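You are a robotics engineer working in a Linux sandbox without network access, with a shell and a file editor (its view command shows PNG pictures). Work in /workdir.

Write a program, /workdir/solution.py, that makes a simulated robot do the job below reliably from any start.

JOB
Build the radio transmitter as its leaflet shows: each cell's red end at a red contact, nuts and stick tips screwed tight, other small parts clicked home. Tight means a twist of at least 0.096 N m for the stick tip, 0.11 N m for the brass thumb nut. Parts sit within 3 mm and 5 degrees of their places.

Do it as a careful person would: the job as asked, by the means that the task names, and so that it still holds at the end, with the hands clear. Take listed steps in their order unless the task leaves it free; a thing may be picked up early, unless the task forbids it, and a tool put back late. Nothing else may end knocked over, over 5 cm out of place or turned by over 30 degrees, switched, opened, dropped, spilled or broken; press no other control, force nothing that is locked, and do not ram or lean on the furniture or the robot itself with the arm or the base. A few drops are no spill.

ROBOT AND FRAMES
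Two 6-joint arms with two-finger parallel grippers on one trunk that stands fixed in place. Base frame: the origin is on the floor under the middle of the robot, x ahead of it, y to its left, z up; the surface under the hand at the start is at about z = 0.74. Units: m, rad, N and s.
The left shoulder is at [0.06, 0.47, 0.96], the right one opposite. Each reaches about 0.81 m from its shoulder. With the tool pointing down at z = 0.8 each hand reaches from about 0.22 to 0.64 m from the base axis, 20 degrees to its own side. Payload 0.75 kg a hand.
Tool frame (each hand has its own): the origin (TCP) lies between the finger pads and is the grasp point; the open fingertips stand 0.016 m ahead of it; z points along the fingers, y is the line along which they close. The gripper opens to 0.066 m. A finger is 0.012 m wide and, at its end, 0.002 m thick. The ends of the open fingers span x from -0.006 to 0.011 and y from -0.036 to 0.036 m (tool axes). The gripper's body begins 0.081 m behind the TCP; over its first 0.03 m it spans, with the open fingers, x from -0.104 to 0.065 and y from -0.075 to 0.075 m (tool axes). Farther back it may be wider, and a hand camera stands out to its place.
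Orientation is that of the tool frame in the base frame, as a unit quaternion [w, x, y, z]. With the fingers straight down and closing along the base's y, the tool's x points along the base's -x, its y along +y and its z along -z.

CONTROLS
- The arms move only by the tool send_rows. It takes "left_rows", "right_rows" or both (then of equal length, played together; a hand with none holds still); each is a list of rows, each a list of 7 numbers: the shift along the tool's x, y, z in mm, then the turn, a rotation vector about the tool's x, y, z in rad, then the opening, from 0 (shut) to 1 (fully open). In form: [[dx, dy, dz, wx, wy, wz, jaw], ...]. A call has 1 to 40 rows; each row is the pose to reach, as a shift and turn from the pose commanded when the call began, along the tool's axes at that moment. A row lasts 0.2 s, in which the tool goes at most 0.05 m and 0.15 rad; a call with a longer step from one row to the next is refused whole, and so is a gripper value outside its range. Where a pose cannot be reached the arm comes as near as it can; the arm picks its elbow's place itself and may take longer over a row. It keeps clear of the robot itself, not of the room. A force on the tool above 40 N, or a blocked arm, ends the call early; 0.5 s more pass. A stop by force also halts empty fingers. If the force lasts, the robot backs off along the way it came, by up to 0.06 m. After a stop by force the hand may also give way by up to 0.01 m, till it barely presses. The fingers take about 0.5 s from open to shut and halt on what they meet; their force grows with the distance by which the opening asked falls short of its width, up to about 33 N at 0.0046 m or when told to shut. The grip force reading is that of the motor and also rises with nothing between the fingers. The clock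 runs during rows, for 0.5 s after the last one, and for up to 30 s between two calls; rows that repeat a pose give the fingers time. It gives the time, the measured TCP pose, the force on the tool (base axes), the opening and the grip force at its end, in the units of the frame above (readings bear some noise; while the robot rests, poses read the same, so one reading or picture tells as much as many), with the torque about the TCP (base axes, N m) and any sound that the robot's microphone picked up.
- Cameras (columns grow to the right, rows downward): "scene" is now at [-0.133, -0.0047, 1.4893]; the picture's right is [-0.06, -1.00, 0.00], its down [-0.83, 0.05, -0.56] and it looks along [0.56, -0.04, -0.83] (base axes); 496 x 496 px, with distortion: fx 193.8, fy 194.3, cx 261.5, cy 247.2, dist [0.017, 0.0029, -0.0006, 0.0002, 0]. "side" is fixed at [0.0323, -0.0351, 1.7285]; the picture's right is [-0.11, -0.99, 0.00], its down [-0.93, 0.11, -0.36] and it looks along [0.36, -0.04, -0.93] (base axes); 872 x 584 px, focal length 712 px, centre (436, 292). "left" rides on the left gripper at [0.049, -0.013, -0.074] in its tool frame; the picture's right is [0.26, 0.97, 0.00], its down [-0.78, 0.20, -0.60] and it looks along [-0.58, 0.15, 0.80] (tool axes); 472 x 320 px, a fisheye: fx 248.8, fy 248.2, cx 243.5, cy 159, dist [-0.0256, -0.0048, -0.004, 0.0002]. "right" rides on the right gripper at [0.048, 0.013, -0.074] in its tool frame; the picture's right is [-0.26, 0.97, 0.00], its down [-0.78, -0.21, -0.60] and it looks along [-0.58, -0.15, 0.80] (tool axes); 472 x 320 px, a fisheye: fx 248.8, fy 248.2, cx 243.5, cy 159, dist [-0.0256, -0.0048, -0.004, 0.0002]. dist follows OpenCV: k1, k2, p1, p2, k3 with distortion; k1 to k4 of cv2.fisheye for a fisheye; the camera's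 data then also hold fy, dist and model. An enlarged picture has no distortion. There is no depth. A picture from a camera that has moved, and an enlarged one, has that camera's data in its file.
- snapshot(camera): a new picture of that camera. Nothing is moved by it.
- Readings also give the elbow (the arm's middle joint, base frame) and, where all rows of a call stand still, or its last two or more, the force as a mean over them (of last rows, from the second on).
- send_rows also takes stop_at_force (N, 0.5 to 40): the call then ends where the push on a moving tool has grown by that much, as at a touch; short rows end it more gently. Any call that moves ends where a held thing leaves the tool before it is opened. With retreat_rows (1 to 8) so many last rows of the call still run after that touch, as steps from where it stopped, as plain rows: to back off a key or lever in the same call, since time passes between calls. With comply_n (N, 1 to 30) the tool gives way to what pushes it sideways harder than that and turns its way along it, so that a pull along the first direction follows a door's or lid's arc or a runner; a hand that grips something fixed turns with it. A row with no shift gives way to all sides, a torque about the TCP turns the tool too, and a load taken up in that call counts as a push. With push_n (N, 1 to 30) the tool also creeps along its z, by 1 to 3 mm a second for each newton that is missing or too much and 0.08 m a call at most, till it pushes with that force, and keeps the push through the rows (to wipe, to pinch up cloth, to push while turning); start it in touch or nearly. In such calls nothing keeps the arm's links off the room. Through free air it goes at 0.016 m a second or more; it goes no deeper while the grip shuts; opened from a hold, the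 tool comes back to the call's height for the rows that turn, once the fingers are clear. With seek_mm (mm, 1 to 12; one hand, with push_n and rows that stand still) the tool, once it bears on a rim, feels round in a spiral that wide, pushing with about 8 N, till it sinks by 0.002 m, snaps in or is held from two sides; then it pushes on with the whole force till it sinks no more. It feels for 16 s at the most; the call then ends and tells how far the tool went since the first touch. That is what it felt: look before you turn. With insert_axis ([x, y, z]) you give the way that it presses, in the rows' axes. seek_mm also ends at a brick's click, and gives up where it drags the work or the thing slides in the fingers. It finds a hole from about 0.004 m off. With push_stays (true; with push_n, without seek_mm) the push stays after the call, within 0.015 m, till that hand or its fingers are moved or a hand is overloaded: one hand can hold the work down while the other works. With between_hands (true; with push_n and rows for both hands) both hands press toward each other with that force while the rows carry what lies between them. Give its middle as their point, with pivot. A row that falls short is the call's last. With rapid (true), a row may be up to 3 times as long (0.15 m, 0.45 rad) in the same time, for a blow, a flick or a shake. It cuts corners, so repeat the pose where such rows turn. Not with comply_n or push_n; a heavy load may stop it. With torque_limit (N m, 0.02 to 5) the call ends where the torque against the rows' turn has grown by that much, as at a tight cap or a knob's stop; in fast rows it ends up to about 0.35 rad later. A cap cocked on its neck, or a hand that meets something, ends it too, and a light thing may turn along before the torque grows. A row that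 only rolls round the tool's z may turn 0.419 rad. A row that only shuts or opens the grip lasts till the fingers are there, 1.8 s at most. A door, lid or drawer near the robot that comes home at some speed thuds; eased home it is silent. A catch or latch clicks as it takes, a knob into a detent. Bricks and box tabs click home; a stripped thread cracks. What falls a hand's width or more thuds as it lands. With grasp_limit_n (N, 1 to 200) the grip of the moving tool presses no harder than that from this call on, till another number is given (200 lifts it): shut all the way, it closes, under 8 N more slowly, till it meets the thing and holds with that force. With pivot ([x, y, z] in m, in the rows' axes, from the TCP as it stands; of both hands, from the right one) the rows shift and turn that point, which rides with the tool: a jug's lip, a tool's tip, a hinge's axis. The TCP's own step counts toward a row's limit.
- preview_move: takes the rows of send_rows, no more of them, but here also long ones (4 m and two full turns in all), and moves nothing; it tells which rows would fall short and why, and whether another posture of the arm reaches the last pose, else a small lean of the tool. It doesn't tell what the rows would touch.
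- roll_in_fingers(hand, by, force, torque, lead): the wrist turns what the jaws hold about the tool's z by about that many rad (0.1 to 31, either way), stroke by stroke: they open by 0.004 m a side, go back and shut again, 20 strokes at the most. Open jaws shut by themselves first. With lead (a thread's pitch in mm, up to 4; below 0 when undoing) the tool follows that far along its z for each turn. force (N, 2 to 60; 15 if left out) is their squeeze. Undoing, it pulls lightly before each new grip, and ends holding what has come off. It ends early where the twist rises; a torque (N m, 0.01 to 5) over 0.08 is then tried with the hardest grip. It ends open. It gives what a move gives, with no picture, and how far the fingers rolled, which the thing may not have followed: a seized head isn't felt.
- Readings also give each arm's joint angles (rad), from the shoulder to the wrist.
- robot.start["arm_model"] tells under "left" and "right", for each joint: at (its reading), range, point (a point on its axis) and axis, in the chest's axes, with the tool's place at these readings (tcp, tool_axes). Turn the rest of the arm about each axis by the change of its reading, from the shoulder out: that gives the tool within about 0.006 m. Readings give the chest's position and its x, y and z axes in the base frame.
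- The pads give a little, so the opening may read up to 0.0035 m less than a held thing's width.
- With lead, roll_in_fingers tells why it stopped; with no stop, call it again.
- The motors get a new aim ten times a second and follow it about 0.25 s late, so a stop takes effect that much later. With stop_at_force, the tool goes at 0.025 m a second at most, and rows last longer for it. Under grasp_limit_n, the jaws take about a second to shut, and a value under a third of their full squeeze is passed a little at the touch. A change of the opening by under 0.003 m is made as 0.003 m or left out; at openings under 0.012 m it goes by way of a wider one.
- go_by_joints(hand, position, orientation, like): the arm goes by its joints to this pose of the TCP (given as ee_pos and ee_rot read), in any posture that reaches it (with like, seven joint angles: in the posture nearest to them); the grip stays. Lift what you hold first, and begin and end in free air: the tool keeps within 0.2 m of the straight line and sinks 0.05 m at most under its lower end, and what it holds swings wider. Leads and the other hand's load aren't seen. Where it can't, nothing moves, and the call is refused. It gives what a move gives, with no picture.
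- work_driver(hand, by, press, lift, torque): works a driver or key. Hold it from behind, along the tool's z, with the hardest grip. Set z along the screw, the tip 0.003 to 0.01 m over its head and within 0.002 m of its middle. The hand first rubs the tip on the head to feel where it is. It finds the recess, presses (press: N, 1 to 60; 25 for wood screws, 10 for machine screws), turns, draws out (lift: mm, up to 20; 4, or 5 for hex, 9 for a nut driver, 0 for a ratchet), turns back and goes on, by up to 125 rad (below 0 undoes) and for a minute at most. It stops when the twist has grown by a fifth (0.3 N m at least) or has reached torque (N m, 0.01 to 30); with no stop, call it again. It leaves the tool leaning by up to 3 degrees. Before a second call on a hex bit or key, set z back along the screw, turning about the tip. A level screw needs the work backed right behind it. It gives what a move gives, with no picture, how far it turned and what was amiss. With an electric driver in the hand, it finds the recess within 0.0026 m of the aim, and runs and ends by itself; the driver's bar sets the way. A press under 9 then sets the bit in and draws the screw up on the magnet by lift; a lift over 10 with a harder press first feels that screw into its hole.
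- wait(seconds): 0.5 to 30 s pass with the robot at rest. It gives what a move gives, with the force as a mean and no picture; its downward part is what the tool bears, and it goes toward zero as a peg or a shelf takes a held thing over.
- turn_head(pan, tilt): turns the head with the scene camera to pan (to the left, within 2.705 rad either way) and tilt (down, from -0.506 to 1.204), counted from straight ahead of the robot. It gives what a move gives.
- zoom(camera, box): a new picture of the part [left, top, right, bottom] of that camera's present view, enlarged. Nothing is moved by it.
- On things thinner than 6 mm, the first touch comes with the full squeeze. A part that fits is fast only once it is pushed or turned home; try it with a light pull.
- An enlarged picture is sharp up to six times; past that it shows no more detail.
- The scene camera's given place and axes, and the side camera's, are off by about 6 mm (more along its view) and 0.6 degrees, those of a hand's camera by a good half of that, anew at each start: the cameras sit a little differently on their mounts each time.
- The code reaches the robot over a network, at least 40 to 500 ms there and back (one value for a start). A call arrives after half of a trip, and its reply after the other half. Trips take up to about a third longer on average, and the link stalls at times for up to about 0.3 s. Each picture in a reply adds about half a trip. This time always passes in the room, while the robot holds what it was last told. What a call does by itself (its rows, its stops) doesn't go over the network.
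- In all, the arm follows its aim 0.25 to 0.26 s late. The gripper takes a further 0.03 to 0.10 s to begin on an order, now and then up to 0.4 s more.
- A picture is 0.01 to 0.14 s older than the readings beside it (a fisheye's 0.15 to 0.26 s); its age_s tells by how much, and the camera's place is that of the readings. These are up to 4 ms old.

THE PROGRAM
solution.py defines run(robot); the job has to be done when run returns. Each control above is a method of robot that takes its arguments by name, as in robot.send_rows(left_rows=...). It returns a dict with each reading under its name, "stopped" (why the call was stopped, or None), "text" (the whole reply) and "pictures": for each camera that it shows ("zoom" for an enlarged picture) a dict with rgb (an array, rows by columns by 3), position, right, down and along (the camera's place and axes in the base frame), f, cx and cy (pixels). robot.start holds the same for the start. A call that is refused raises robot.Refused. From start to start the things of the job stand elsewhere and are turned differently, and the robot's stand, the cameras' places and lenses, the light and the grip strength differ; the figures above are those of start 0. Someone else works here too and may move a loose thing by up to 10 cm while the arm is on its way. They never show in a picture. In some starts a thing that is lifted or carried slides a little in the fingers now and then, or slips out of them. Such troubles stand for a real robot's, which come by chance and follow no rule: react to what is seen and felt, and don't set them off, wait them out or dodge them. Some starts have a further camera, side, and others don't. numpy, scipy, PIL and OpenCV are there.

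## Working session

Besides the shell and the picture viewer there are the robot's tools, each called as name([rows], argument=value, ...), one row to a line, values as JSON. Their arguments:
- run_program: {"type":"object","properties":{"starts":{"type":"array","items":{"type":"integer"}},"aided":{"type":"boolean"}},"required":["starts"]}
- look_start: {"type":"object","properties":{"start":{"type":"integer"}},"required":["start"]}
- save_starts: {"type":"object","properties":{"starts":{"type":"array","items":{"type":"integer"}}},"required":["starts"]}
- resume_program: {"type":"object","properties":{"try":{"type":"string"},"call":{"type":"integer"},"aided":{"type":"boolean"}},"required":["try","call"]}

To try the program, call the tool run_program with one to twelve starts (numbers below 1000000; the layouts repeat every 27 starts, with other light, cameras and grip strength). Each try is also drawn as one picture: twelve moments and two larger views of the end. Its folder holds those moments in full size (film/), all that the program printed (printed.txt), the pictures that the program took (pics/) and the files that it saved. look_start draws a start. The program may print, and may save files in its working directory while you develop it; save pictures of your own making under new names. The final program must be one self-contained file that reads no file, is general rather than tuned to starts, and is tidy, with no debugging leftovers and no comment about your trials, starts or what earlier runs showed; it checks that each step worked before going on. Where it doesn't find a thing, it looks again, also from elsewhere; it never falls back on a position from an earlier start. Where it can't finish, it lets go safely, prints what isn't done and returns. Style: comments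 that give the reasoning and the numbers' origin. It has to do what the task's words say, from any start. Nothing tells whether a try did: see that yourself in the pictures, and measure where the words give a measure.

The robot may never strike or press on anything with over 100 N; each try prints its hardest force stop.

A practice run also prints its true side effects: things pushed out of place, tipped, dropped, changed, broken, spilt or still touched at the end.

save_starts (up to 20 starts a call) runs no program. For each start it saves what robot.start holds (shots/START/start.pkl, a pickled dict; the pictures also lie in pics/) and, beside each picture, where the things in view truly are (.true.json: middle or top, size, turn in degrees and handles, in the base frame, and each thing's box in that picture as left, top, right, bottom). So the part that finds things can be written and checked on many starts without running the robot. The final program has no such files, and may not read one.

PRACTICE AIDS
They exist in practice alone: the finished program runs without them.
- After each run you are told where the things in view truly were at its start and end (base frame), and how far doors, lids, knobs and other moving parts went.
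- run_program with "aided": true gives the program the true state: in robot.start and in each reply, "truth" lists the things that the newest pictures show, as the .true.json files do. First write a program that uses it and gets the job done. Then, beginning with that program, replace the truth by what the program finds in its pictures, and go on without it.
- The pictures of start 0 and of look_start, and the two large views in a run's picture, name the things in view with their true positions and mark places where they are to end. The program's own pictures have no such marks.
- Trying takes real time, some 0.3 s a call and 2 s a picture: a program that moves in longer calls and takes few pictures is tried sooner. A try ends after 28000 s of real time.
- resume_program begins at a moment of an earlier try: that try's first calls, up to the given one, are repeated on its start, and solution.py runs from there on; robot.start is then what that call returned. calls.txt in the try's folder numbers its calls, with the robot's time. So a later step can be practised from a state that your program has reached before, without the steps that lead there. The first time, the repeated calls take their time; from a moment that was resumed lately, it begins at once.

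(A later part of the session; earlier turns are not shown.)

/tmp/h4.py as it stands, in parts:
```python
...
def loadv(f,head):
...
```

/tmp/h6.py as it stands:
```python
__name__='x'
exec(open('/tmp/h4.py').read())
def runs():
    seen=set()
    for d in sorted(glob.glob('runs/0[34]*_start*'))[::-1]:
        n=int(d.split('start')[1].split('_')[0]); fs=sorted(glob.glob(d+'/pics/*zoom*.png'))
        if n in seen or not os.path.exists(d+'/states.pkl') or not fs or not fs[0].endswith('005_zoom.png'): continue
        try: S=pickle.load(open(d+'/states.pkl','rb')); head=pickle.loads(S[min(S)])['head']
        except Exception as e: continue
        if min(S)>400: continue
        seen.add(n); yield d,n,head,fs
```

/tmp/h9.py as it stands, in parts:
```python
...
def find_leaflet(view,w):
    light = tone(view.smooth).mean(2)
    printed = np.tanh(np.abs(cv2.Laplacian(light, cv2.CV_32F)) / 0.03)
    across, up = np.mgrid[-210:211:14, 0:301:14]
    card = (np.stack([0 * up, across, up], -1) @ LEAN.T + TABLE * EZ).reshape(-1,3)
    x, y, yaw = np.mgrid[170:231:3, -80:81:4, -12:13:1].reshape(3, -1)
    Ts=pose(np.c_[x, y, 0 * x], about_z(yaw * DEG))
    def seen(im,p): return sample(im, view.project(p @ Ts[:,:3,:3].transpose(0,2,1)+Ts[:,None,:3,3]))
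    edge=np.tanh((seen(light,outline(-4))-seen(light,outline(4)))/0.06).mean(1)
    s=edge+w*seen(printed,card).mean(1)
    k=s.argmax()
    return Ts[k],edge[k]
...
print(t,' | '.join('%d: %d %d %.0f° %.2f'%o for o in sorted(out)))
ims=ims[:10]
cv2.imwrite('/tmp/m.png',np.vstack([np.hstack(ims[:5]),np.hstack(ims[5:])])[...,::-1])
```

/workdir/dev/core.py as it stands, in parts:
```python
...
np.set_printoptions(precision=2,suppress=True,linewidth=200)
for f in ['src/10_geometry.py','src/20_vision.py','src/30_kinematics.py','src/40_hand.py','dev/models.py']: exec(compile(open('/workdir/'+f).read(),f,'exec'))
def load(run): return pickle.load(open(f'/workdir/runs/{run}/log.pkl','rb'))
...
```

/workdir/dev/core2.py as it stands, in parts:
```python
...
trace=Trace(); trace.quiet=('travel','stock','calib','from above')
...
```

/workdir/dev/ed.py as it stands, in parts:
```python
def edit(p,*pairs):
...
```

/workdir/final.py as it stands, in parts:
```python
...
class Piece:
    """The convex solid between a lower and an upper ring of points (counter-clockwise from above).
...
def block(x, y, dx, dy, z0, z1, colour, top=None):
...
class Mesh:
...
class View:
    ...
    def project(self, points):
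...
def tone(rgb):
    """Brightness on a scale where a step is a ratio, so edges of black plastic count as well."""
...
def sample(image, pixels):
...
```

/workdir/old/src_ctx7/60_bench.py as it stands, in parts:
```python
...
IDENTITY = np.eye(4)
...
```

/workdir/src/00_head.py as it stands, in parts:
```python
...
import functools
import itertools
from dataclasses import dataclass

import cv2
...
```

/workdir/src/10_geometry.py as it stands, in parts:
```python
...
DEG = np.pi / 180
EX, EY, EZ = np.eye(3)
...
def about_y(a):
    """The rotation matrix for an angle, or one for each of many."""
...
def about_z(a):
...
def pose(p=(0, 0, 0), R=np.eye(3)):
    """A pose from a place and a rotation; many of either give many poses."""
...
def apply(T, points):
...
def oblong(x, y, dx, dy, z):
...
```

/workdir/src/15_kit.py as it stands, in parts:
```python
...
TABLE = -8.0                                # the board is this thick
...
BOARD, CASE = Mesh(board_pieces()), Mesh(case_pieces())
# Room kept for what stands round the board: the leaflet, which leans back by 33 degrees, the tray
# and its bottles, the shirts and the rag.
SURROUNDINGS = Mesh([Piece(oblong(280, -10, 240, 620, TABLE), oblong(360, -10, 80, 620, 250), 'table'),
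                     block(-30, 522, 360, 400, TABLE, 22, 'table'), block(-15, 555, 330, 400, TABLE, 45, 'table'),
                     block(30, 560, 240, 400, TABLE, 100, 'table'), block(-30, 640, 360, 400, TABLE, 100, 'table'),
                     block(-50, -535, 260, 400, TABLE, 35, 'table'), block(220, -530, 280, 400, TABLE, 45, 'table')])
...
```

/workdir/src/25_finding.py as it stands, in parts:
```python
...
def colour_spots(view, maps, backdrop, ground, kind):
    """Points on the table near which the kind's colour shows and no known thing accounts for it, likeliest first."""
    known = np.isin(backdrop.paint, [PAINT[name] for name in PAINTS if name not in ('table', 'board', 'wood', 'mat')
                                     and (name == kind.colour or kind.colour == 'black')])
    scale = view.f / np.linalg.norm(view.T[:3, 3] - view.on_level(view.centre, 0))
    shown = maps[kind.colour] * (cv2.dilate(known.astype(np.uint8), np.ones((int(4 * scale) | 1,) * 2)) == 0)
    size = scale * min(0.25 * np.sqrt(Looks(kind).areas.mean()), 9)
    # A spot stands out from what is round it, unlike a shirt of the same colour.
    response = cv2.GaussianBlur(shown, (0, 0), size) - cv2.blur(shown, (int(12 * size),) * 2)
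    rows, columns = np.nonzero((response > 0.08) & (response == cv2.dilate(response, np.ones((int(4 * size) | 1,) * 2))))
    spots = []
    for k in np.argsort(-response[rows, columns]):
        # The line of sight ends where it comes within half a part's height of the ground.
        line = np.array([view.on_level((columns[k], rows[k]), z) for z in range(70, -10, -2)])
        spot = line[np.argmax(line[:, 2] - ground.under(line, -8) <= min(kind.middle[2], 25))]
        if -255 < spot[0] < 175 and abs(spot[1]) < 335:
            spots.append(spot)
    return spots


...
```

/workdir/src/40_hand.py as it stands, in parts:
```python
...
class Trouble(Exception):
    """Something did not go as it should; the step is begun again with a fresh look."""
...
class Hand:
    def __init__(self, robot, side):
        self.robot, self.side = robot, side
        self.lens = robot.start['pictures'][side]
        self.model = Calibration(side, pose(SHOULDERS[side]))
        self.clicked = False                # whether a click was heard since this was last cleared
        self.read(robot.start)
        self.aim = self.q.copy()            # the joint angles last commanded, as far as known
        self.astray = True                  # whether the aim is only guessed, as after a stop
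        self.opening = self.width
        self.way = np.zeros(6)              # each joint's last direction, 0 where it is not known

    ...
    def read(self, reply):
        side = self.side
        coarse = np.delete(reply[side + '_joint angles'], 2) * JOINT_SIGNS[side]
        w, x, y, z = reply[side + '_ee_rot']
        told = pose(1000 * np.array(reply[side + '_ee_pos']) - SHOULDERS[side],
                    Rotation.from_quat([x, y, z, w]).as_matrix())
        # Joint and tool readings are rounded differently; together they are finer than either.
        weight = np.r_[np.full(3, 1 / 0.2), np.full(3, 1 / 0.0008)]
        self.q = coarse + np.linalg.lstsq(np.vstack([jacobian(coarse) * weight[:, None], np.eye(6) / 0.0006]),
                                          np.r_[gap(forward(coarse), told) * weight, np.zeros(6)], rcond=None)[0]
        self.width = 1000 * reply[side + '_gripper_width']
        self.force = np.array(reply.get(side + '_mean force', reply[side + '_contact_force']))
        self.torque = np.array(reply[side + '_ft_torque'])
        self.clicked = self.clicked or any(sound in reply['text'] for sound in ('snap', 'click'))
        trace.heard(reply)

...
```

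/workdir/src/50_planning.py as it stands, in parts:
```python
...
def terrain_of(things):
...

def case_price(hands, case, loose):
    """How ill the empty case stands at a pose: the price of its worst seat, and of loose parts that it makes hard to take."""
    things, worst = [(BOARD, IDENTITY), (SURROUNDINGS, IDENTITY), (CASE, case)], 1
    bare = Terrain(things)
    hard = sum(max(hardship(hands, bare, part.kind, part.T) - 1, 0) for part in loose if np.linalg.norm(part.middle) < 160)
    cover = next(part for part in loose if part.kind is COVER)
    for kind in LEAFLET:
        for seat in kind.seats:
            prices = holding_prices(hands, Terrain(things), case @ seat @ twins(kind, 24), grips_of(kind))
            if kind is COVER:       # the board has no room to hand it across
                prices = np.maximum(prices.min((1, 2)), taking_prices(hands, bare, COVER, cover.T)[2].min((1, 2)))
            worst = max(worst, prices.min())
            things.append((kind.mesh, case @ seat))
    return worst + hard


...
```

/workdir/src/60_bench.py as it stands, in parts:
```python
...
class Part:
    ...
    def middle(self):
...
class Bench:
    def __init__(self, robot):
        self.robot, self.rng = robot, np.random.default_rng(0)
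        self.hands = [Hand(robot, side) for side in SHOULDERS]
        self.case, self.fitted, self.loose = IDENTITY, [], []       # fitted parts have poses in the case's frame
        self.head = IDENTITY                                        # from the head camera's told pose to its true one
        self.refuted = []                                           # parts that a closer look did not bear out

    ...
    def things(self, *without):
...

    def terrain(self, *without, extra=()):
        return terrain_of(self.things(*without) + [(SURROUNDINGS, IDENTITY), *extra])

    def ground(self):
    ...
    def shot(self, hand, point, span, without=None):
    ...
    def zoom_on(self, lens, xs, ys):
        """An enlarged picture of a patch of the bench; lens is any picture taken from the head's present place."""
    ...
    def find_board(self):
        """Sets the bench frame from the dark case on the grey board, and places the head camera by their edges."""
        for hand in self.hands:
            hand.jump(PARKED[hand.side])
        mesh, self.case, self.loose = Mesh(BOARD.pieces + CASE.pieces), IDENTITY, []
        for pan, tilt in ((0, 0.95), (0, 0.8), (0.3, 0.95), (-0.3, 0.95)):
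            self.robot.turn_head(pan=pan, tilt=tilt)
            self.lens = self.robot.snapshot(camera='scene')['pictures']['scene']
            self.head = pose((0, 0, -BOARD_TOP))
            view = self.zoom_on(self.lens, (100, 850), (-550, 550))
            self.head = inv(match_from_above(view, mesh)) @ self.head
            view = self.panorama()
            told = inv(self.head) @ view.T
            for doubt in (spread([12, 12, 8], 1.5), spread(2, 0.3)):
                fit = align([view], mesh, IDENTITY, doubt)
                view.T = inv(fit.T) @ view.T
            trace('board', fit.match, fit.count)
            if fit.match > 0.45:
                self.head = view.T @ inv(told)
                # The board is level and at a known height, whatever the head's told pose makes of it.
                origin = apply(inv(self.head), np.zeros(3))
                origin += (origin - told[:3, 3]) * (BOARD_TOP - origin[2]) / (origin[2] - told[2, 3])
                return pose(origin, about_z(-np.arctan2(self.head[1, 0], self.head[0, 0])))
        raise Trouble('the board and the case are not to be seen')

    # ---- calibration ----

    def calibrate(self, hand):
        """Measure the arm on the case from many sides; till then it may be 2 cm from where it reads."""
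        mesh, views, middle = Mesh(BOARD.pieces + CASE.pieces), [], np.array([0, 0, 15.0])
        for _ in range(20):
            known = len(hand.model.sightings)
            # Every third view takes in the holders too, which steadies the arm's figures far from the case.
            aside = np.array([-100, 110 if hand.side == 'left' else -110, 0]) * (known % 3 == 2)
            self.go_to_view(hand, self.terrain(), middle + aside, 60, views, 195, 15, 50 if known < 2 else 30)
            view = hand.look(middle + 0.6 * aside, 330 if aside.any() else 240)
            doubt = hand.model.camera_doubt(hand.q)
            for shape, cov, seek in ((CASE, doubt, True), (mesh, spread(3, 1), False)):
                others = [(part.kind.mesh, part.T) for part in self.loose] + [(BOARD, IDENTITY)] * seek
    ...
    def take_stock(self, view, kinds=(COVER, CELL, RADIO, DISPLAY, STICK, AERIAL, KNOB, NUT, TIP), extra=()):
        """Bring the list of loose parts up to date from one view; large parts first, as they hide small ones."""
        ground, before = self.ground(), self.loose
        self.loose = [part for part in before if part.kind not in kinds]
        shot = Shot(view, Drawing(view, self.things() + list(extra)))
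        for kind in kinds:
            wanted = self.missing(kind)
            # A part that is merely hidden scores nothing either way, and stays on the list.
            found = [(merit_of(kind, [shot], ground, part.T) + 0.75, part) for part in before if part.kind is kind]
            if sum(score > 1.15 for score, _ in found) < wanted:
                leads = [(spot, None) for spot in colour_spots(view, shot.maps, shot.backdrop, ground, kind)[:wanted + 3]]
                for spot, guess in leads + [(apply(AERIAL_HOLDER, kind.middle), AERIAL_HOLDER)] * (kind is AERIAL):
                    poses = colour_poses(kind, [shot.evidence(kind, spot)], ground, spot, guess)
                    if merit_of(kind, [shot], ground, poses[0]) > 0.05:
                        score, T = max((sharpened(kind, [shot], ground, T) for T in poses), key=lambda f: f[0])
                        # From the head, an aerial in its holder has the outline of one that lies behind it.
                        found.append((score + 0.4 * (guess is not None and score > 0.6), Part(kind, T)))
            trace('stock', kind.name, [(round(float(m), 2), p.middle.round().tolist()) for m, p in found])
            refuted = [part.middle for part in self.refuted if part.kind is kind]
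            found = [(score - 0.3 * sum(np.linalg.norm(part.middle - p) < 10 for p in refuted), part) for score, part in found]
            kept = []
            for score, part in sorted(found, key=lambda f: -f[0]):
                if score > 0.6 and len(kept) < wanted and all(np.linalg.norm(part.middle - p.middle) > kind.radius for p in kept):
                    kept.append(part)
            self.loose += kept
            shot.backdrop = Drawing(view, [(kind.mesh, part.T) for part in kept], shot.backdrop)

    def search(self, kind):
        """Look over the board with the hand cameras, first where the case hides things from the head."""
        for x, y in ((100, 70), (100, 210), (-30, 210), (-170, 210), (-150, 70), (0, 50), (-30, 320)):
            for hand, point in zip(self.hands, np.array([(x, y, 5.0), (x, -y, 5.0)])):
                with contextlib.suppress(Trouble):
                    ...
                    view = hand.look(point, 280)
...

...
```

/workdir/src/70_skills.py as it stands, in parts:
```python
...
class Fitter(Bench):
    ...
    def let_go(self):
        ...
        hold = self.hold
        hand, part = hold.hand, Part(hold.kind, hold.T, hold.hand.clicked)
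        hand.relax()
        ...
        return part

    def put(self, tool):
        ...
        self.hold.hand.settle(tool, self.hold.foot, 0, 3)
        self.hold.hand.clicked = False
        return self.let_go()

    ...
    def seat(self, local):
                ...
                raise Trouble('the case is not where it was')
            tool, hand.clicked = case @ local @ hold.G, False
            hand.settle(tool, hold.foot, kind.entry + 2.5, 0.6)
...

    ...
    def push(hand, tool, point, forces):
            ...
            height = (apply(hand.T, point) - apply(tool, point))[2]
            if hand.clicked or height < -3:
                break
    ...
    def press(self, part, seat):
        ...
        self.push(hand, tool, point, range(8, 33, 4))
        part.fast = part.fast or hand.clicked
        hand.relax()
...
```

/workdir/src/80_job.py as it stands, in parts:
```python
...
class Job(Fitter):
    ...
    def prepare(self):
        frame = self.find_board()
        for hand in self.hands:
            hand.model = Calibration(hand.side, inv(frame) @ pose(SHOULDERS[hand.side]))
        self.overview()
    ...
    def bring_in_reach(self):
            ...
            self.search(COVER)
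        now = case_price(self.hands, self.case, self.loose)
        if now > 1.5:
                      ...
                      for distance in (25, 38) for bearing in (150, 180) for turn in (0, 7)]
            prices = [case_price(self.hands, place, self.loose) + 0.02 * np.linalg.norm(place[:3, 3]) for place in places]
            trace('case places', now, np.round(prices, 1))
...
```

View /tmp/m.png

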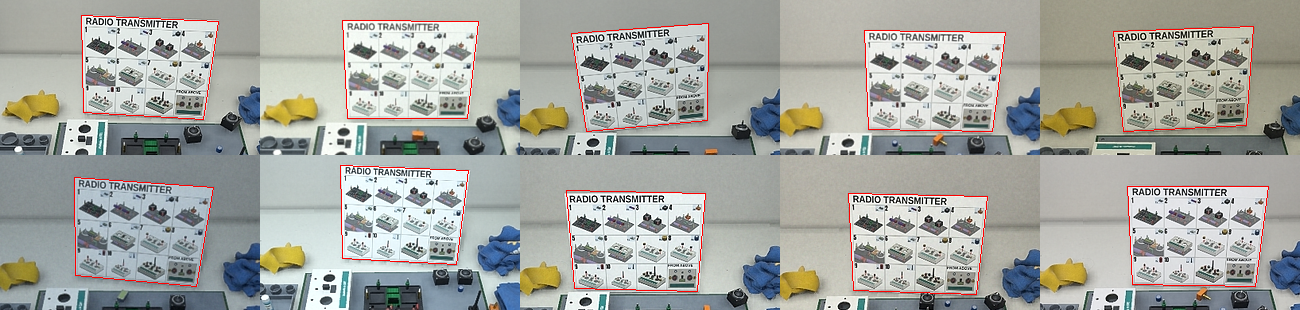

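```bash
cd /workdir && sed -i 's/np.mgrid\[170:231:3, -80:81:4, -12:13:1\]/np.mgrid[150:231:4, -120:121:4, -12:13:1]/; s/s=edge+w\*seen(printed,card).mean(1)/s=edge/' /tmp/h9.py && sed -i 's/def seen(im,p): return sample(im, view.project(\(.*\)))$/def seen(im,p): return sample(im, view.project(\1))/' /tmp/h9.py && python3 /tmp/h9.py 0
```

```text
0.6012861728668213 0: 170 -52 -2° 0.93 | 0: 170 -52 -2° 0.95 | 0: 174 -52 -2° 0.95 | 1: 174 -12 -3° 0.96 | 1: 174 -12 -3° 0.97 | 2: 194 40 8° 0.86 | 2: 194 40 8° 0.89 | 2: 198 40 8° 0.89 | 3: 210 -28 -6° 0.92 | 3: 210 -28 -6° 0.96 | 4: 190 -36 -2° 0.96 | 4: 190 -36 -2° 0.97 | 5: 150 48 2° 0.88 | 6: 186 -52 0° 0.97 | 7: 194 -60 0° 0.93 | 8: 170 88 -1° 0.95 | 9: 206 -8 -1° 0.97 | 11: 182 -36 1° 0.94 | 12: 162 -48 -3° 0.92 | 13: 198 -12 -7° 0.91 | 13: 198 -12 -7° 0.97 | 13: 198 -12 -7° 0.97 | 14: 194 -16 1° 0.90 | 15: 178 32 -1° 0.95 | 15: 178 36 -3° 0.95 | 16: 170 -84 2° 0.97 | 16: 174 -84 2° 0.93 | 17: 206 8 7° 0.96 | 17: 206 8 7° 0.96 | 19: 186 -40 -6° 0.96 | 21: 186 0 -1° 0.94 | 21: 186 0 -1° 0.95 | 21: 186 0 -1° 0.98 | 23: 186 68 -5° 0.96 | 24: 186 20 -5° 0.94 | 24: 186 20 -4° 0.95 | 25: 194 -20 -3° 0.95 | 26: 182 12 4° 0.96 | 26: 182 12 4° 0.96
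```

```bash
cd /workdir && sed -i 's/np.mgrid\[150:231:4/np.mgrid[130:231:4/; s/^ims=ims\[:10\]/ims=[i for i,o in zip(ims,out) if o[0] in (5,12,8,16,9,23,3,6,7,19)][:10]/' /tmp/h9.py && python3 /tmp/h9.py 0 | tr '|' '\n' | grep -E "^ ?(5|12|8):"
```

```text
Traceback (most recent call last):
  File "/tmp/h9.py", line 22, in <module>
    v=loadv(fs[0],head); t=time.time(); T,e=find_leaflet(v,float(sys.argv[1])); t=time.time()-t
                                            ~~~~~~~~~~~~^^^^^^^^^^^^^^^^^^^^^^
  File "/tmp/h9.py", line 16, in find_leaflet
    edge=np.tanh((seen(light,outline(-4))-seen(light,outline(4)))/0.06).mean(1)
                  ~~~~^^^^^^^^^^^^^^^^^^^
  File "/tmp/h9.py", line 15, in seen
    def seen(im,p): return sample(im, view.project(p @ Ts[:,:3,:3].transpose(0,2,1)+Ts[:,None,:3,3]))
                           ~~~~~~^^^^^^^^^^^^^^^^^^^^^^^^^^^^^^^^^^^^^^^^^^^^^^^^^^^^^^^^^^^^^^^^^^^^
  File "/workdir/src/20_vision.py", line 100, in sample
    return cv2.remap(image, pixels[..., 0], pixels[..., 1], cv2.INTER_LINEAR, borderMode=cv2.BORDER_REPLICATE)
           ~~~~~~~~~^^^^^^^^^^^^^^^^^^^^^^^^^^^^^^^^^^^^^^^^^^^^^^^^^^^^^^^^^^^^^^^^^^^^^^^^^^^^^^^^^^^^^^^^^^
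cv2.error: OpenCV(4.12.0) /io/opencv/modules/imgproc/src/imgwarp.cpp:1713: error: (-215:Assertion failed) dst.cols < SHRT_MAX && dst.rows < SHRT_MAX && src.cols < SHRT_MAX && src.rows < SHRT_MAX in function 'remap'
```

View /tmp/m.png

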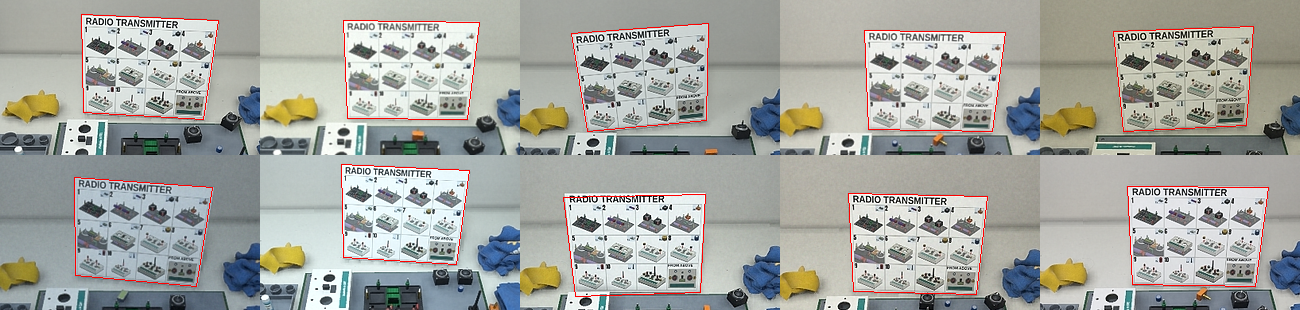

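```bash
cd /workdir && cat > /tmp/h9.py <<'E'
exec(open('/tmp/h6.py').read())
def card_outline(grow):
    """Points round the leaflet, that many mm outside its edge: an A3 card that stands on its foot and leans back."""
    corners = oblong(150, 0, 300 + 2 * grow, 420 + 2 * grow, 0)
    return np.linspace(corners, np.roll(corners, 1, 0), 40).reshape(-1, 3) @ about_y(-61 * DEG).T + TABLE * EZ
def find_leaflet(view):
    light = tone(view.smooth).mean(2)
    x, y, yaw = np.mgrid[150:231:4, -120:121:5, -12:13].reshape(3, -1)
    poses = pose(np.c_[x, y, 0 * x], about_z(yaw * DEG))
    inner, outer = (sample(light, view.project(card_outline(grow) @ poses[:, :3, :3].transpose(0, 2, 1) + poses[:, None, :3, 3]))
                    for grow in (-4, 4))
    edge=np.tanh((inner - outer) / 0.06).mean(1)
    return poses[edge.argmax()],edge.max()
out=[];ims=[]
for d,n,head,fs in runs():
    v=loadv(fs[0],head); t=time.time(); T,e=find_leaflet(v); t=time.time()-t
    out.append((n%27,*T[:2,3].round(),round(np.degrees(np.arctan2(T[1,0],T[0,0])),1),e))
    im=v.rgb.copy()
    for p in v.project(apply(T,card_outline(0))): cv2.circle(im,tuple(int(round(a)) for a in p),0,(255,0,0))
    ims.append(im[60:215,120:380])
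print(t,' | '.join('%d: %d %d %.0f° %.2f'%o for o in sorted(out)))
ims=[i for i,o in zip(ims,out) if o[0] in (5,12,8,16,9,23,3,6,7,19)][:10]
cv2.imwrite('/tmp/m.png',np.vstack([np.hstack(ims[:5]),np.hstack(ims[5:])])[...,::-1])
E
python3 /tmp/h9.py; grep -n "^def oblong" -A6 src/10_geometry.py; grep -n "^class Terrain" -A62 src/50_planning.py
```

```text
0.5989084243774414 0: 174 -50 -3° 0.96 | 0: 174 -50 -3° 0.96 | 0: 174 -50 -3° 0.96 | 1: 178 -10 -4° 0.98 | 1: 178 -10 -4° 0.98 | 2: 198 40 8° 0.90 | 2: 198 40 8° 0.92 | 2: 198 40 8° 0.93 | 3: 210 -25 -7° 0.95 | 3: 210 -25 -7° 0.97 | 4: 190 -35 -2° 0.98 | 4: 190 -35 -2° 0.98 | 5: 170 55 -1° 0.84 | 6: 186 -50 -1° 0.98 | 7: 198 -60 0° 0.95 | 8: 174 85 1° 0.96 | 9: 206 -10 0° 0.99 | 11: 186 -40 2° 0.94 | 12: 166 -50 -2° 0.95 | 13: 198 -10 -8° 0.92 | 13: 198 -10 -8° 0.98 | 13: 198 -10 -8° 0.98 | 14: 194 -20 2° 0.92 | 15: 182 35 -2° 0.97 | 15: 182 35 -2° 0.98 | 16: 174 -85 3° 0.94 | 16: 174 -85 3° 0.97 | 17: 206 10 6° 0.99 | 17: 206 10 6° 0.99 | 19: 190 -40 -6° 0.97 | 21: 186 0 -1° 0.95 | 21: 186 0 -1° 0.97 | 21: 186 0 0° 0.96 | 23: 186 70 -5° 0.96 | 24: 186 20 -5° 0.97 | 24: 186 20 -4° 0.97 | 25: 194 -20 -3° 0.97 | 26: 182 10 5° 0.97 | 26: 182 15 3° 0.95
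135:def oblong(x, y, dx, dy, z):
136-    return ring(np.array([[-1, -1], [1, -1], [1, 1], [-1, 1]]) * [dx / 2, dy / 2] + [x, y], z)
137-
138-
139-def block(x, y, dx, dy, z0, z1, colour, top=None):
140-    return Piece(oblong(x, y, dx, dy, z0), oblong(x, y, dx, dy, z1), colour, top)
141-
36:class Terrain:
37-    """The height of some things [(mesh, pose)] over every square mm of the table."""
38-
39-    SKY = View(np.zeros((1120, 680, 3), np.uint8), 1e5, 340, 560, pose(1e5 * EZ, np.diag([1.0, -1, -1])))
40-
41-    def __init__(self, things):
42-        nearness = Drawing(self.SKY, things).nearness.astype(float)
43-        self.widened = {0: np.where(nearness > 0, 1e5 - 1 / np.maximum(nearness, 1e-9), TABLE).astype(np.float32)}
44-
45-    @staticmethod
46-    def cells(points):
47-        return (np.clip((560.5 - points[..., 1]).astype(np.int32), 0, 1119),
48-                np.clip((340.5 + points[..., 0]).astype(np.int32), 0, 679))
49-
50-    def under(self, points, margin=0):
51-        """The greatest height within margin mm of each point; the least for a margin below 0."""
52-        if margin not in self.widened:
53-            disc = cv2.getStructuringElement(cv2.MORPH_ELLIPSE, (2 * abs(margin) + 1,) * 2)
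54-            self.widened[margin] = (cv2.dilate if margin > 0 else cv2.erode)(self.widened[0], disc)
55-        return self.widened[margin][self.cells(points)]
56-
57-    def crowding(self, tools, shape):
58-        """The price of each tool pose for how near it brings a shape (as of hand_shape) to anything."""
59-        price = np.zeros(len(tools))
60-        for points, margins in shape:
61-            alive = np.flatnonzero(np.isfinite(price))
62-            for some in np.array_split(alive, len(alive) // 1000 + 1):
63-                T = tools[some].astype(np.float32)
64-                world = points.astype(np.float32) @ T[:, :3, :3].transpose(0, 2, 1) + T[:, None, :3, 3]
65-                for sideways, above, fine in margins:
66-                    price[some] += np.where((world[..., 2] - self.under(world, sideways)).min(1) < above, fine, 0)
67-        return price
68-
69-
70-def terrain_of(things):
71-    return remembered_terrain(tuple((mesh, T.tobytes()) for mesh, T in things))
72-
73-
74-@functools.lru_cache(6)
75-def remembered_terrain(things):
76-    return Terrain([(mesh, np.frombuffer(T).reshape(4, 4)) for mesh, T in things])
77-
78-
79-def awkwardness(hand, tools):
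80-    """The price of each tool pose for the arm: stretched, folded, or with the wrist near a limit or straight."""
81-    own = inv(hand.model.base) @ tools
82-    q, wrist = inverse(own) - hand.model.x[:6], wrist_of(own)
83-    reach = np.linalg.norm(wrist, axis=-1)
84-    # The arm model ends the shoulder's range at 1.22 rad, the wrist's pitch at 2.2 and its roll at 3.05.
85-    able = ((reach < MAX_REACH) & (np.hypot(wrist[..., 0], wrist[..., 1]) > 210) & (q[..., 1] < 1.21) & (np.abs(q[..., 3]) < 2)
86-            & (q[..., 4] > 0.3) & (q[..., 4] < 2.1) & (np.abs(q[..., 5]) < 2.85) & clear_of_trunk(q))
87-    return np.where(able, ramp(reach, 550, 590) ** 2 + ramp(reach, 590, MAX_REACH) + 0.6 * ramp(q[..., 4], 0.65, 0.3)
88-                    + 0.5 * ramp(q[..., 1], 1.17, 1.21) + 0.3 * ramp(np.abs(q[..., 5]), 2.4, 2.85), np.inf)
89-
90-
91-def twins(kind, round_count):
92-    """The turns about its own z that leave a part looking the same."""
93-    count = kind.symmetry or round_count
94-    return pose(R=about_z(np.arange(count) * 2 * np.pi / count))
95-
96-
97-@dataclass
98-class Grips:
```

View /tmp/m.png

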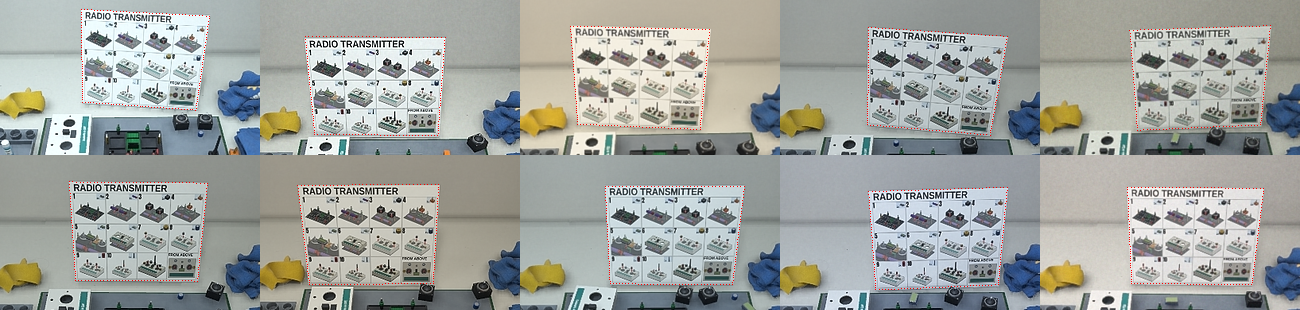

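```bash
cd /workdir && cp -r src old/src_ctx9 && cat src/00_head.py && python3 - <<'E'
exec(open('dev/ed.py').read())
edit('15_kit.py',
'''# Room kept for what stands round the board: the leaflet, which leans back by 33 degrees, the tray
# and its bottles, the shirts and the rag.
SURROUNDINGS = Mesh([Piece(oblong(280, -10, 240, 620, TABLE), oblong(360, -10, 80, 620, 250), 'table'),
                     block(-30, 522, 360, 400, TABLE, 22, 'table'), block(-15, 555, 330, 400, TABLE, 45, 'table'),
''','''# Room kept for the leaflet, a card that leans back by 29 degrees, with 10 mm to spare; its origin is its foot's middle.
CARD = Mesh([Piece(oblong(95, 0, 210, 440, TABLE), oblong(170, 0, 60, 440, 262), 'table')])
# Room kept for what stands beside the board: the tray and its bottles, the shirts and the rag.
SURROUNDINGS = Mesh([block(-30, 522, 360, 400, TABLE, 22, 'table'), block(-15, 555, 330, 400, TABLE, 45, 'table'),
''')
edit('25_finding.py','if -255 < spot[0] < 175 and abs(spot[1]) < 335:','if -255 < spot[0] < 260 and abs(spot[1]) < 335:')
edit('50_planning.py','def case_price(hands, case, loose):','def case_price(hands, room, case, loose):',
'[(BOARD, IDENTITY), (SURROUNDINGS, IDENTITY), (CASE, case)], 1','[*room, (BOARD, IDENTITY), (CASE, case)], 1')
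edit('60_bench.py',
'''        self.head = IDENTITY                                        # from''','''        self.leaflet = IDENTITY
        self.head = IDENTITY                                        # from''',
'''    def terrain(self, *without, extra=()):
        return terrain_of(self.things(*without) + [(SURROUNDINGS, IDENTITY), *extra])
''','''    def room(self):
        return [(SURROUNDINGS, IDENTITY), (CARD, self.leaflet)]

    def terrain(self, *without, extra=()):
        return terrain_of([*self.things(*without), *self.room(), *extra])

    def behind_leaflet(self, spot):
        x, y, _ = apply(inv(self.leaflet), spot)
        return x > -5 and abs(y) < 220
''',
'''        raise Trouble('the board and the case are not to be seen')
''','''        raise Trouble('the board and the case are not to be seen')

    def find_leaflet(self):
        """Sets its pose by its white margin, which is lighter than the table and the wall; it measures 420 by 300 mm."""
        view = self.zoom_on(self.lens, (100, 800), (-400, 400))
        x, y, yaw = np.mgrid[150:231:4, -120:121:5, -12:13].reshape(3, -1)
        poses, light = pose(np.c_[x, y, 0 * x], about_z(yaw * DEG)), []
        for grow in (-8, 8):
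            corners = oblong(150, 0, 300 + grow, 420 + grow, 0) @ about_y(-61 * DEG).T + TABLE * EZ
            outline = np.linspace(corners, np.roll(corners, 1, 0), 40).reshape(-1, 3)
            points = outline @ poses[:, :3, :3].transpose(0, 2, 1) + poses[:, None, :3, 3]
            light.append(sample(tone(view.smooth).mean(2), view.project(points)))
        self.leaflet = poses[np.tanh((light[0] - light[1]) / 0.06).mean(1).argmax()]
        trace('leaflet', self.leaflet[:2, 3], gap(IDENTITY, self.leaflet)[5] / DEG, np.tanh((light[0] - light[1]) / 0.06).mean(1).max())
''',
'''                leads = [(spot, None) for spot in colour_spots(view, shot.maps, shot.backdrop, ground, kind)[:wanted + 3]]
''','''                spots = colour_spots(view, shot.maps, shot.backdrop, ground, kind)
                leads = [(spot, None) for spot in spots if not self.behind_leaflet(spot)][:wanted + 3]
''',
'''        """Look over the board with the hand cameras, first where the case hides things from the head."""''',
'''        """Look over the board and round it with the hand cameras, first where the case hides things from the head."""''',
'(0, 50), (-30, 320)):','(0, 50), (200, 250), (-30, 320)):')
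edit('80_job.py','''        frame = self.find_board()
''','''        frame = self.find_board()
        self.find_leaflet()
''','now = case_price(self.hands, self.case, self.loose)','now = case_price(self.hands, self.room(), self.case, self.loose)',
'''            prices = [case_price(self.hands, place, self.loose) + 0.02 * np.linalg.norm(place[:3, 3]) for place in places]''',
'''            prices = [case_price(self.hands, self.room(), place, self.loose) + 0.02 * np.linalg.norm(place[:3, 3])
                      for place in places]''')
edit('40_hand.py',"self.clicked = False                # whether a click was heard since this was last cleared",
"self.clicks = 0                     # catches heard to take, less those heard to pop out, since this was cleared",
"self.clicked = self.clicked or any(sound in reply['text'] for sound in ('snap', 'click'))",
"self.clicks += len(re.findall(r'\\b(snap|click)', reply['text'])) - len(re.findall(r'\\bpop\\b', reply['text']))")
edit('70_skills.py','hold.hand.clicked)','hold.hand.clicks > 0)','self.hold.hand.clicked = False','self.hold.hand.clicks = 0',
'tool, hand.clicked = case @ local @ hold.G, False','tool, hand.clicks = case @ local @ hold.G, 0',
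'if hand.clicked or height','if hand.clicks > 0 or height','        hand.clicked = False\n','        hand.clicks = 0\n','part.fast or hand.clicked','part.fast or hand.clicks > 0')
edit('00_head.py','import itertools\n','import itertools\nimport re\n')
E
grep -n "clicked\|case_price" src/*.py dev/*.py /tmp/g9.py; grep -h -i "heard" runs/047_start192/printed.txt | head -5; grep -n "def heard" -A8 dev/stub.py; cat dev/stub.py | wc -l
```

```text
"""Builds the radio transmitter kit with two arms, in the order of its leaflet.

The head camera finds the board, the case and the loose parts. Each hand camera first measures, on
the case, where its own arm truly is, and then measures each part before and after it is gripped.
A planner picks the hand and the grip, and sets a part down in between where it has to be turned
over or handed across. Parts are seated by feel, and every step is checked in a picture.
"""

import contextlib
import functools
import itertools
from dataclasses import dataclass

import cv2
import numpy as np
from scipy.spatial.transform import Rotation
src/50_planning.py:269:def case_price(hands, room, case, loose):
src/60_bench.py:15:    fast: bool = False      # whether it has clicked, or been screwed tight
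src/80_job.py:68:        now = case_price(self.hands, self.room(), self.case, self.loose)
src/80_job.py:72:            prices = [case_price(self.hands, self.room(), place, self.loose) + 0.02 * np.linalg.norm(place[:3, 3])
6
```

```bash
cd /workdir && cat dev/stub.py; ls dev; grep -n "def heard" -A8 dev/*.py; grep -n "heard" runs/047_start192/*.txt | head -4 | cut -c1-300; sed -n 1,40p dev/t_plan.py | grep -n "class Sim" -A14
```

```text
exec(open('/workdir/dev/core2.py').read())
@dev(Job)
def run(job):
    job.build()
    any(job.attempt(job.park) for _ in range(3))
    print([(k.name,job.missing(k)) for k in LEAFLET if job.missing(k)] or 'built', job.trouble)
__pycache__
base.py
build.py
core.py
core2.py
ed.py
exp.py
ld.py
models.py
parts.pkl
scenes.pkl
see.py
sheet.py
show.py
stub.py
sum.py
t_measure.py
t_parts.py
t_plan.py
t_stock.py
tr.sh
dev/core2.py:9:    def heard(s,r):
dev/core2.py-10-        for l in r['text'].split('\n'):
dev/core2.py-11-            if 'heard' in l or 'stopped' in l.lower() and 'stops so' not in l: s('   >>',l[:200])
dev/core2.py-12-    def fault(s,e):
dev/core2.py-13-        import traceback
dev/core2.py-14-        s('!! TROUBLE',type(e).__name__,e,'@',' < '.join('%s:%d'%(f.name,f.lineno) for f in traceback.extract_tb(e.__traceback__)[::-1][:4]))
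dev/core2.py-15-    def keep(s,tag,**k):
dev/core2.py-16-        def conv(x):
dev/core2.py-17-            if isinstance(x,View): return dict(view=vdump(x))
runs/047_start192/trace.txt:35: 188    >> heard: snap
runs/047_start192/trace.txt:74: 291    >> heard: snap
runs/047_start192/trace.txt:174: 580    >> heard: snap
runs/047_start192/trace.txt:201: 652    >> heard: snap
16:class Sim(Job):
17-    def __init__(s,lay,parts,case=IDENTITY):
18-        s.hands=[H(k,origin_of(lay)) for k in SHOULDERS]; s.rng=np.random.default_rng(0); s.case=case; s.fitted=[]; s.refuted=[]
19-        s.loose=[Part(KINDS[n],T) for n,T in parts]; s.txt=''
20-    def overview(s): pass
21-    def search(s,kind): raise Trouble('unseen')
22-    def carry(s,part,plan):
23-        price,hand,T,G,w=plan.best_grip(part.T,s.terrain(part),s.rng)
24-        s.txt+=' %s%s%.1f'%(part.kind.name.split()[-1][:3] if plan.least==np.inf else '',hand.side[0].upper(),price)
25-        if not np.isfinite(price): raise Trouble('no way')
26-        pr,T,seat=plan.best_release(Hold(hand,part.kind,G,w,None),G)
27-        if seat: s.txt+='/%d°'%np.degrees(np.arccos(min(1,-(T@G)[2,2])))
28-        elif 0.5<T[2,2]<0.99: T=pose(T[:3,3]*(1,1,0),swing(T[:3,2],EZ)@T[:3,:3])
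29-        part.T=T
30-        return part,hand,seat
```

```bash
cd /workdir && sed -i 's/s.fitted=\[\]; s.refuted=\[\]/s.fitted=[]; s.refuted=[]; s.leaflet=pose((180,0,0))/' dev/t_plan.py && sed "s/@dev(Job)/@dev(Job, resume=('047_start164',422))/; s/    job.build()/    for h in job.hands: h.clicks=0\n    job.park(); job.find_leaflet()\n    for k in (STICK,):\n        for _ in range(8):\n            if job.missing(k): job.attempt(job.fit_one,k)/" dev/stub.py > solution.py && cat solution.py && sed -n 17,80p dev/core2.py
```

```text
exec(open('/workdir/dev/core2.py').read())
@dev(Job, resume=('047_start164',422))
def run(job):
    for h in job.hands: h.clicks=0
    job.park(); job.find_leaflet()
    for k in (STICK,):
        for _ in range(8):
            if job.missing(k): job.attempt(job.fit_one,k)
    any(job.attempt(job.park) for _ in range(3))
    print([(k.name,job.missing(k)) for k in LEAFLET if job.missing(k)] or 'built', job.trouble)
            if isinstance(x,View): return dict(view=vdump(x))
            if isinstance(x,Shot): return dict(view=vdump(x.view))
            if isinstance(x,Kind): return dict(kind=x.name)
            if isinstance(x,Mesh):
                for n,m in named().items():
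                    if m is x: return dict(mesh=n)
                return dict(pieces=[p.__dict__ for p in x.pieces])
            if isinstance(x,(list,tuple)): return [conv(y) for y in x]
            return x
        s.out.append(dict(tag=tag,call=s.calls(),**{a:conv(b) for a,b in k.items()}))
trace=Trace(); trace.quiet=('travel','stock','calib','from above')
for _f in sorted(glob.glob('/workdir/src/*.py')): exec(compile(open(_f).read(),_f,'exec'))
_s=open('/workdir/dev/core.py').read(); exec(_s[_s.index('def load(run)'):])
from mont import mont
KINDS={k.name:k for k in LEAFLET}
TRUTH={'lithium cell':CELL,'stick unit':STICK,'radio module':RADIO,'display module':DISPLAY,'transmitter cover':COVER,'brass thumb nut':NUT,'trim knob':KNOB,'stick tip':TIP,'transmitter aerial':AERIAL}
def named(): return dict(board=BOARD,case=CASE,**{k.name:k.mesh for k in LEAFLET})
def unconv(x):
    if isinstance(x,dict) and len(x)==1:
        (k,v),=x.items()
        if k=='view': return vload(v)
        if k=='kind': return KINDS[v]
        if k=='mesh': return named()[v]
        if k=='pieces': return Mesh([Piece(p['low'],p['high'],*p['colours'],p['is_round']) for p in v])
    if isinstance(x,list): return [unconv(y) for y in x]
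    return x
def kept(run,*tags):
    d=glob.glob(f'/workdir/runs/{run}*/log.pkl'); assert len(d)==1,d
    return [{k:unconv(v) for k,v in o.items()} for o in pickle.load(open(d[0],'rb'))['out'] if not tags or o['tag'] in tags]
def origin_of(start): return np.array([485,-20,748.])+[*{3:(100,0),21:(50,-50),24:(50,-50),26:(0,-50)}.get(start%27,(0,0)),0]
def this_start(): return int(os.getcwd().split('start')[-1].split('_')[0])
def dump_state(B):
    d={k:v for k,v in B.__dict__.items() if k not in('robot','hands','fitted','loose','overhead','hold','refuted','trouble')}
    d['hold']=B.hold and (B.hold.hand.side,B.hold.kind.name,B.hold.G,B.hold.width,B.hold.origin)
    d['hands']=[{**{a:b for a,b in h.__dict__.items() if a not in('robot','reply')},'model':dict(h.model.__dict__)} for h in B.hands]
    for n in('fitted','loose','refuted'): d[n]=[{**p.__dict__,'kind':p.kind.name} for p in getattr(B,n)]
    return pickle.dumps(d)
def load_state(cls,robot,blob):
    d=pickle.loads(blob); B=cls.__new__(cls); B.__dict__.update(d); B.robot=robot; B.hands=[]
    for e in d['hands']:
        h=Hand.__new__(Hand); h.__dict__.update(e); h.robot=robot; h.model=Calibration.__new__(Calibration); h.model.__dict__.update(e['model']); B.hands.append(h)
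    B.shaken=False; B.trouble=None
    for n in('fitted','loose','refuted'): setattr(B,n,[Part(**{**p,'kind':KINDS[p['kind']]}) for p in d.get(n,[])])
    if d['hold']: B.hold=Hold(B.hands[d['hold'][0]=='right'],KINDS[d['hold'][1]],*d['hold'][2:])
    return B
def dev(cls,resume=None):
    """resume=(run,call)"""
    def deco(f):
        def run(robot):
            R=Spy(robot); c0=resume[1] if resume else 0; trace.calls=lambda:c0+len(R.log); states={}
            B=load_state(cls,R,pickle.load(open(glob.glob(f'/workdir/runs/{resume[0]}*/states.pkl')[0],'rb'))[c0]) if resume else cls(R)
            trace.file=open('trace.txt','w')
            def mark(txt=''): states[trace.calls()]=dump_state(B); trace('== state',txt,'%.0fs'%(time.time()-t0))
            trace.mark=mark; t0=time.time()
            import cProfile,pstats; pr=cProfile.Profile(); pr.enable()
            try: f(B)
            finally:
                pr.disable(); pstats.Stats(pr,stream=open('prof.txt','w')).sort_stats('cumtime').print_stats(45)
                pickle.dump(states,open('states.pkl','wb')); pickle.dump(dict(out=trace.out,log=R.log),open('log.pkl','wb')); print('calls',trace.calls(),'real %.0f s'%(time.time()-t0))
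        return run
    return deco
def state(run,call=None):
    S=pickle.load(open(glob.glob(f'/workdir/runs/{run}*/states.pkl')[0],'rb')); return load_state(Job,None,S[call or max(S)])
```

resume_program(try="047_start164", call=422)

```text
start 164: the program ran to its end; ended at 833 s after 109 calls; force stops 0; side effects: none; picture: runs/048_start164/film.png
truly, at the start (base frame, m): stick unit middle [0.489, -0.251, 0.776], turned -31.0 degrees; stick unit middle [0.636, -0.289, 0.774], turned 9.0 degrees; transmitter cover middle [0.51, 0.185, 0.773], turned 0.0 degrees; lithium cell middle [0.307, 0.139, 0.757], turned -27.0 degrees; stick tip middle [0.322, -0.14, 0.754], turned 161.0 degrees; trim knob middle [0.36, -0.231, 0.756], turned 113.0 degrees; brass thumb nut middle [0.276, -0.233, 0.748], turned 134.0 degrees; lithium cell middle [0.392, 0.249, 0.757], turned 117.0 degrees; stick tip middle [0.32, -0.215, 0.758], turned -90.0 degrees; trim knob middle [0.363, 0.11, 0.756], turned -80.0 degrees; brass thumb nut middle [0.385, -0.274, 0.754], turned 8.0 degrees; display module middle [0.275, -0.09, 0.749], turned 72.0 degrees; radio module middle [0.523, -0.181, 0.76], turned -85.0 degrees; transmitter aerial middle [0.435, -0.275, 0.794], turned -90.0 degrees; grey project board middle [0.455, -0.02, 0.75], turned -90.0 degrees; transmitter case middle [0.485, -0.02, 0.773], turned -90.0 degrees
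truly, at the end (base frame, m): stick unit middle [0.488, -0.073, 0.782], turned -91.0 degrees; stick unit middle [0.489, 0.03, 0.782], turned 90.0 degrees; transmitter cover middle [0.521, 0.184, 0.773], turned -3.0 degrees; lithium cell middle [0.438, 0.02, 0.766], turned -91.0 degrees; stick tip middle [0.322, -0.14, 0.754], turned 161.0 degrees; trim knob middle [0.36, -0.231, 0.756], turned 113.0 degrees; brass thumb nut middle [0.276, -0.233, 0.748], turned 134.0 degrees; lithium cell middle [0.437, -0.062, 0.766], turned -90.0 degrees; stick tip middle [0.32, -0.215, 0.758], turned -90.0 degrees; trim knob middle [0.363, 0.11, 0.756], turned -80.0 degrees; brass thumb nut middle [0.385, -0.274, 0.754], turned 8.0 degrees; display module middle [0.275, -0.09, 0.749], turned 72.0 degrees; radio module middle [0.523, -0.181, 0.76], turned -85.0 degrees; transmitter aerial middle [0.435, -0.275, 0.794], turned -90.0 degrees; dusting brush middle [0.34, 0.465, 0.783], turned -90.0 degrees; alcohol bottle middle [0.445, 0.47, 0.788], turned -90.0 degrees
[('radio module', 1), ('display', 1), ('cover', 1), ('thumb nut', 2), ('trim knob', 2), ('stick tip', 2), ('aerial', 1)] None
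calls 531 real 72 s
```

```bash
cd /workdir && grep -E "leaflet|options|grip |release|!!|measure" runs/048_start164/trace.txt | cut -c1-170; python3 dev/build.py && cp final.py solution.py && wc -l solution.py && grep -n "trace\|/workdir\|open(" solution.py | head
```

```text
 423 leaflet [194.  40.] 8.00 0.89
 426 options [(3.2, [230, -222, 20], 52, 0)]
 436 measure stick unit 2 1.36 1.36 [ 230.18 -220.68   20.12] [-0. -0.  1.]
 436 grip 3.32 right [ 226.78 -221.24   23.64] [ 0.57  0.09 -0.82] 46
 453 release 2.44 False [-155.43   38.98    9.72] [0.37 0.21 0.91] [ 0.14  0.08 -0.99]
 476 measure stick unit 2 1.70 1.70 [-157.24   38.22   28.73] [-0.  0.  1.]
 476 grip 1.38 left [-149.65   42.65   31.83] [-0.36 -0.21 -0.91] 46
 491 release 0.44 True [ 3.64 50.51  5.5 ] [0. 0. 1.] [-0.01 -0.42 -0.91]
2497 lines; longest 130 ; over 130: 0
2496 solution.py
```

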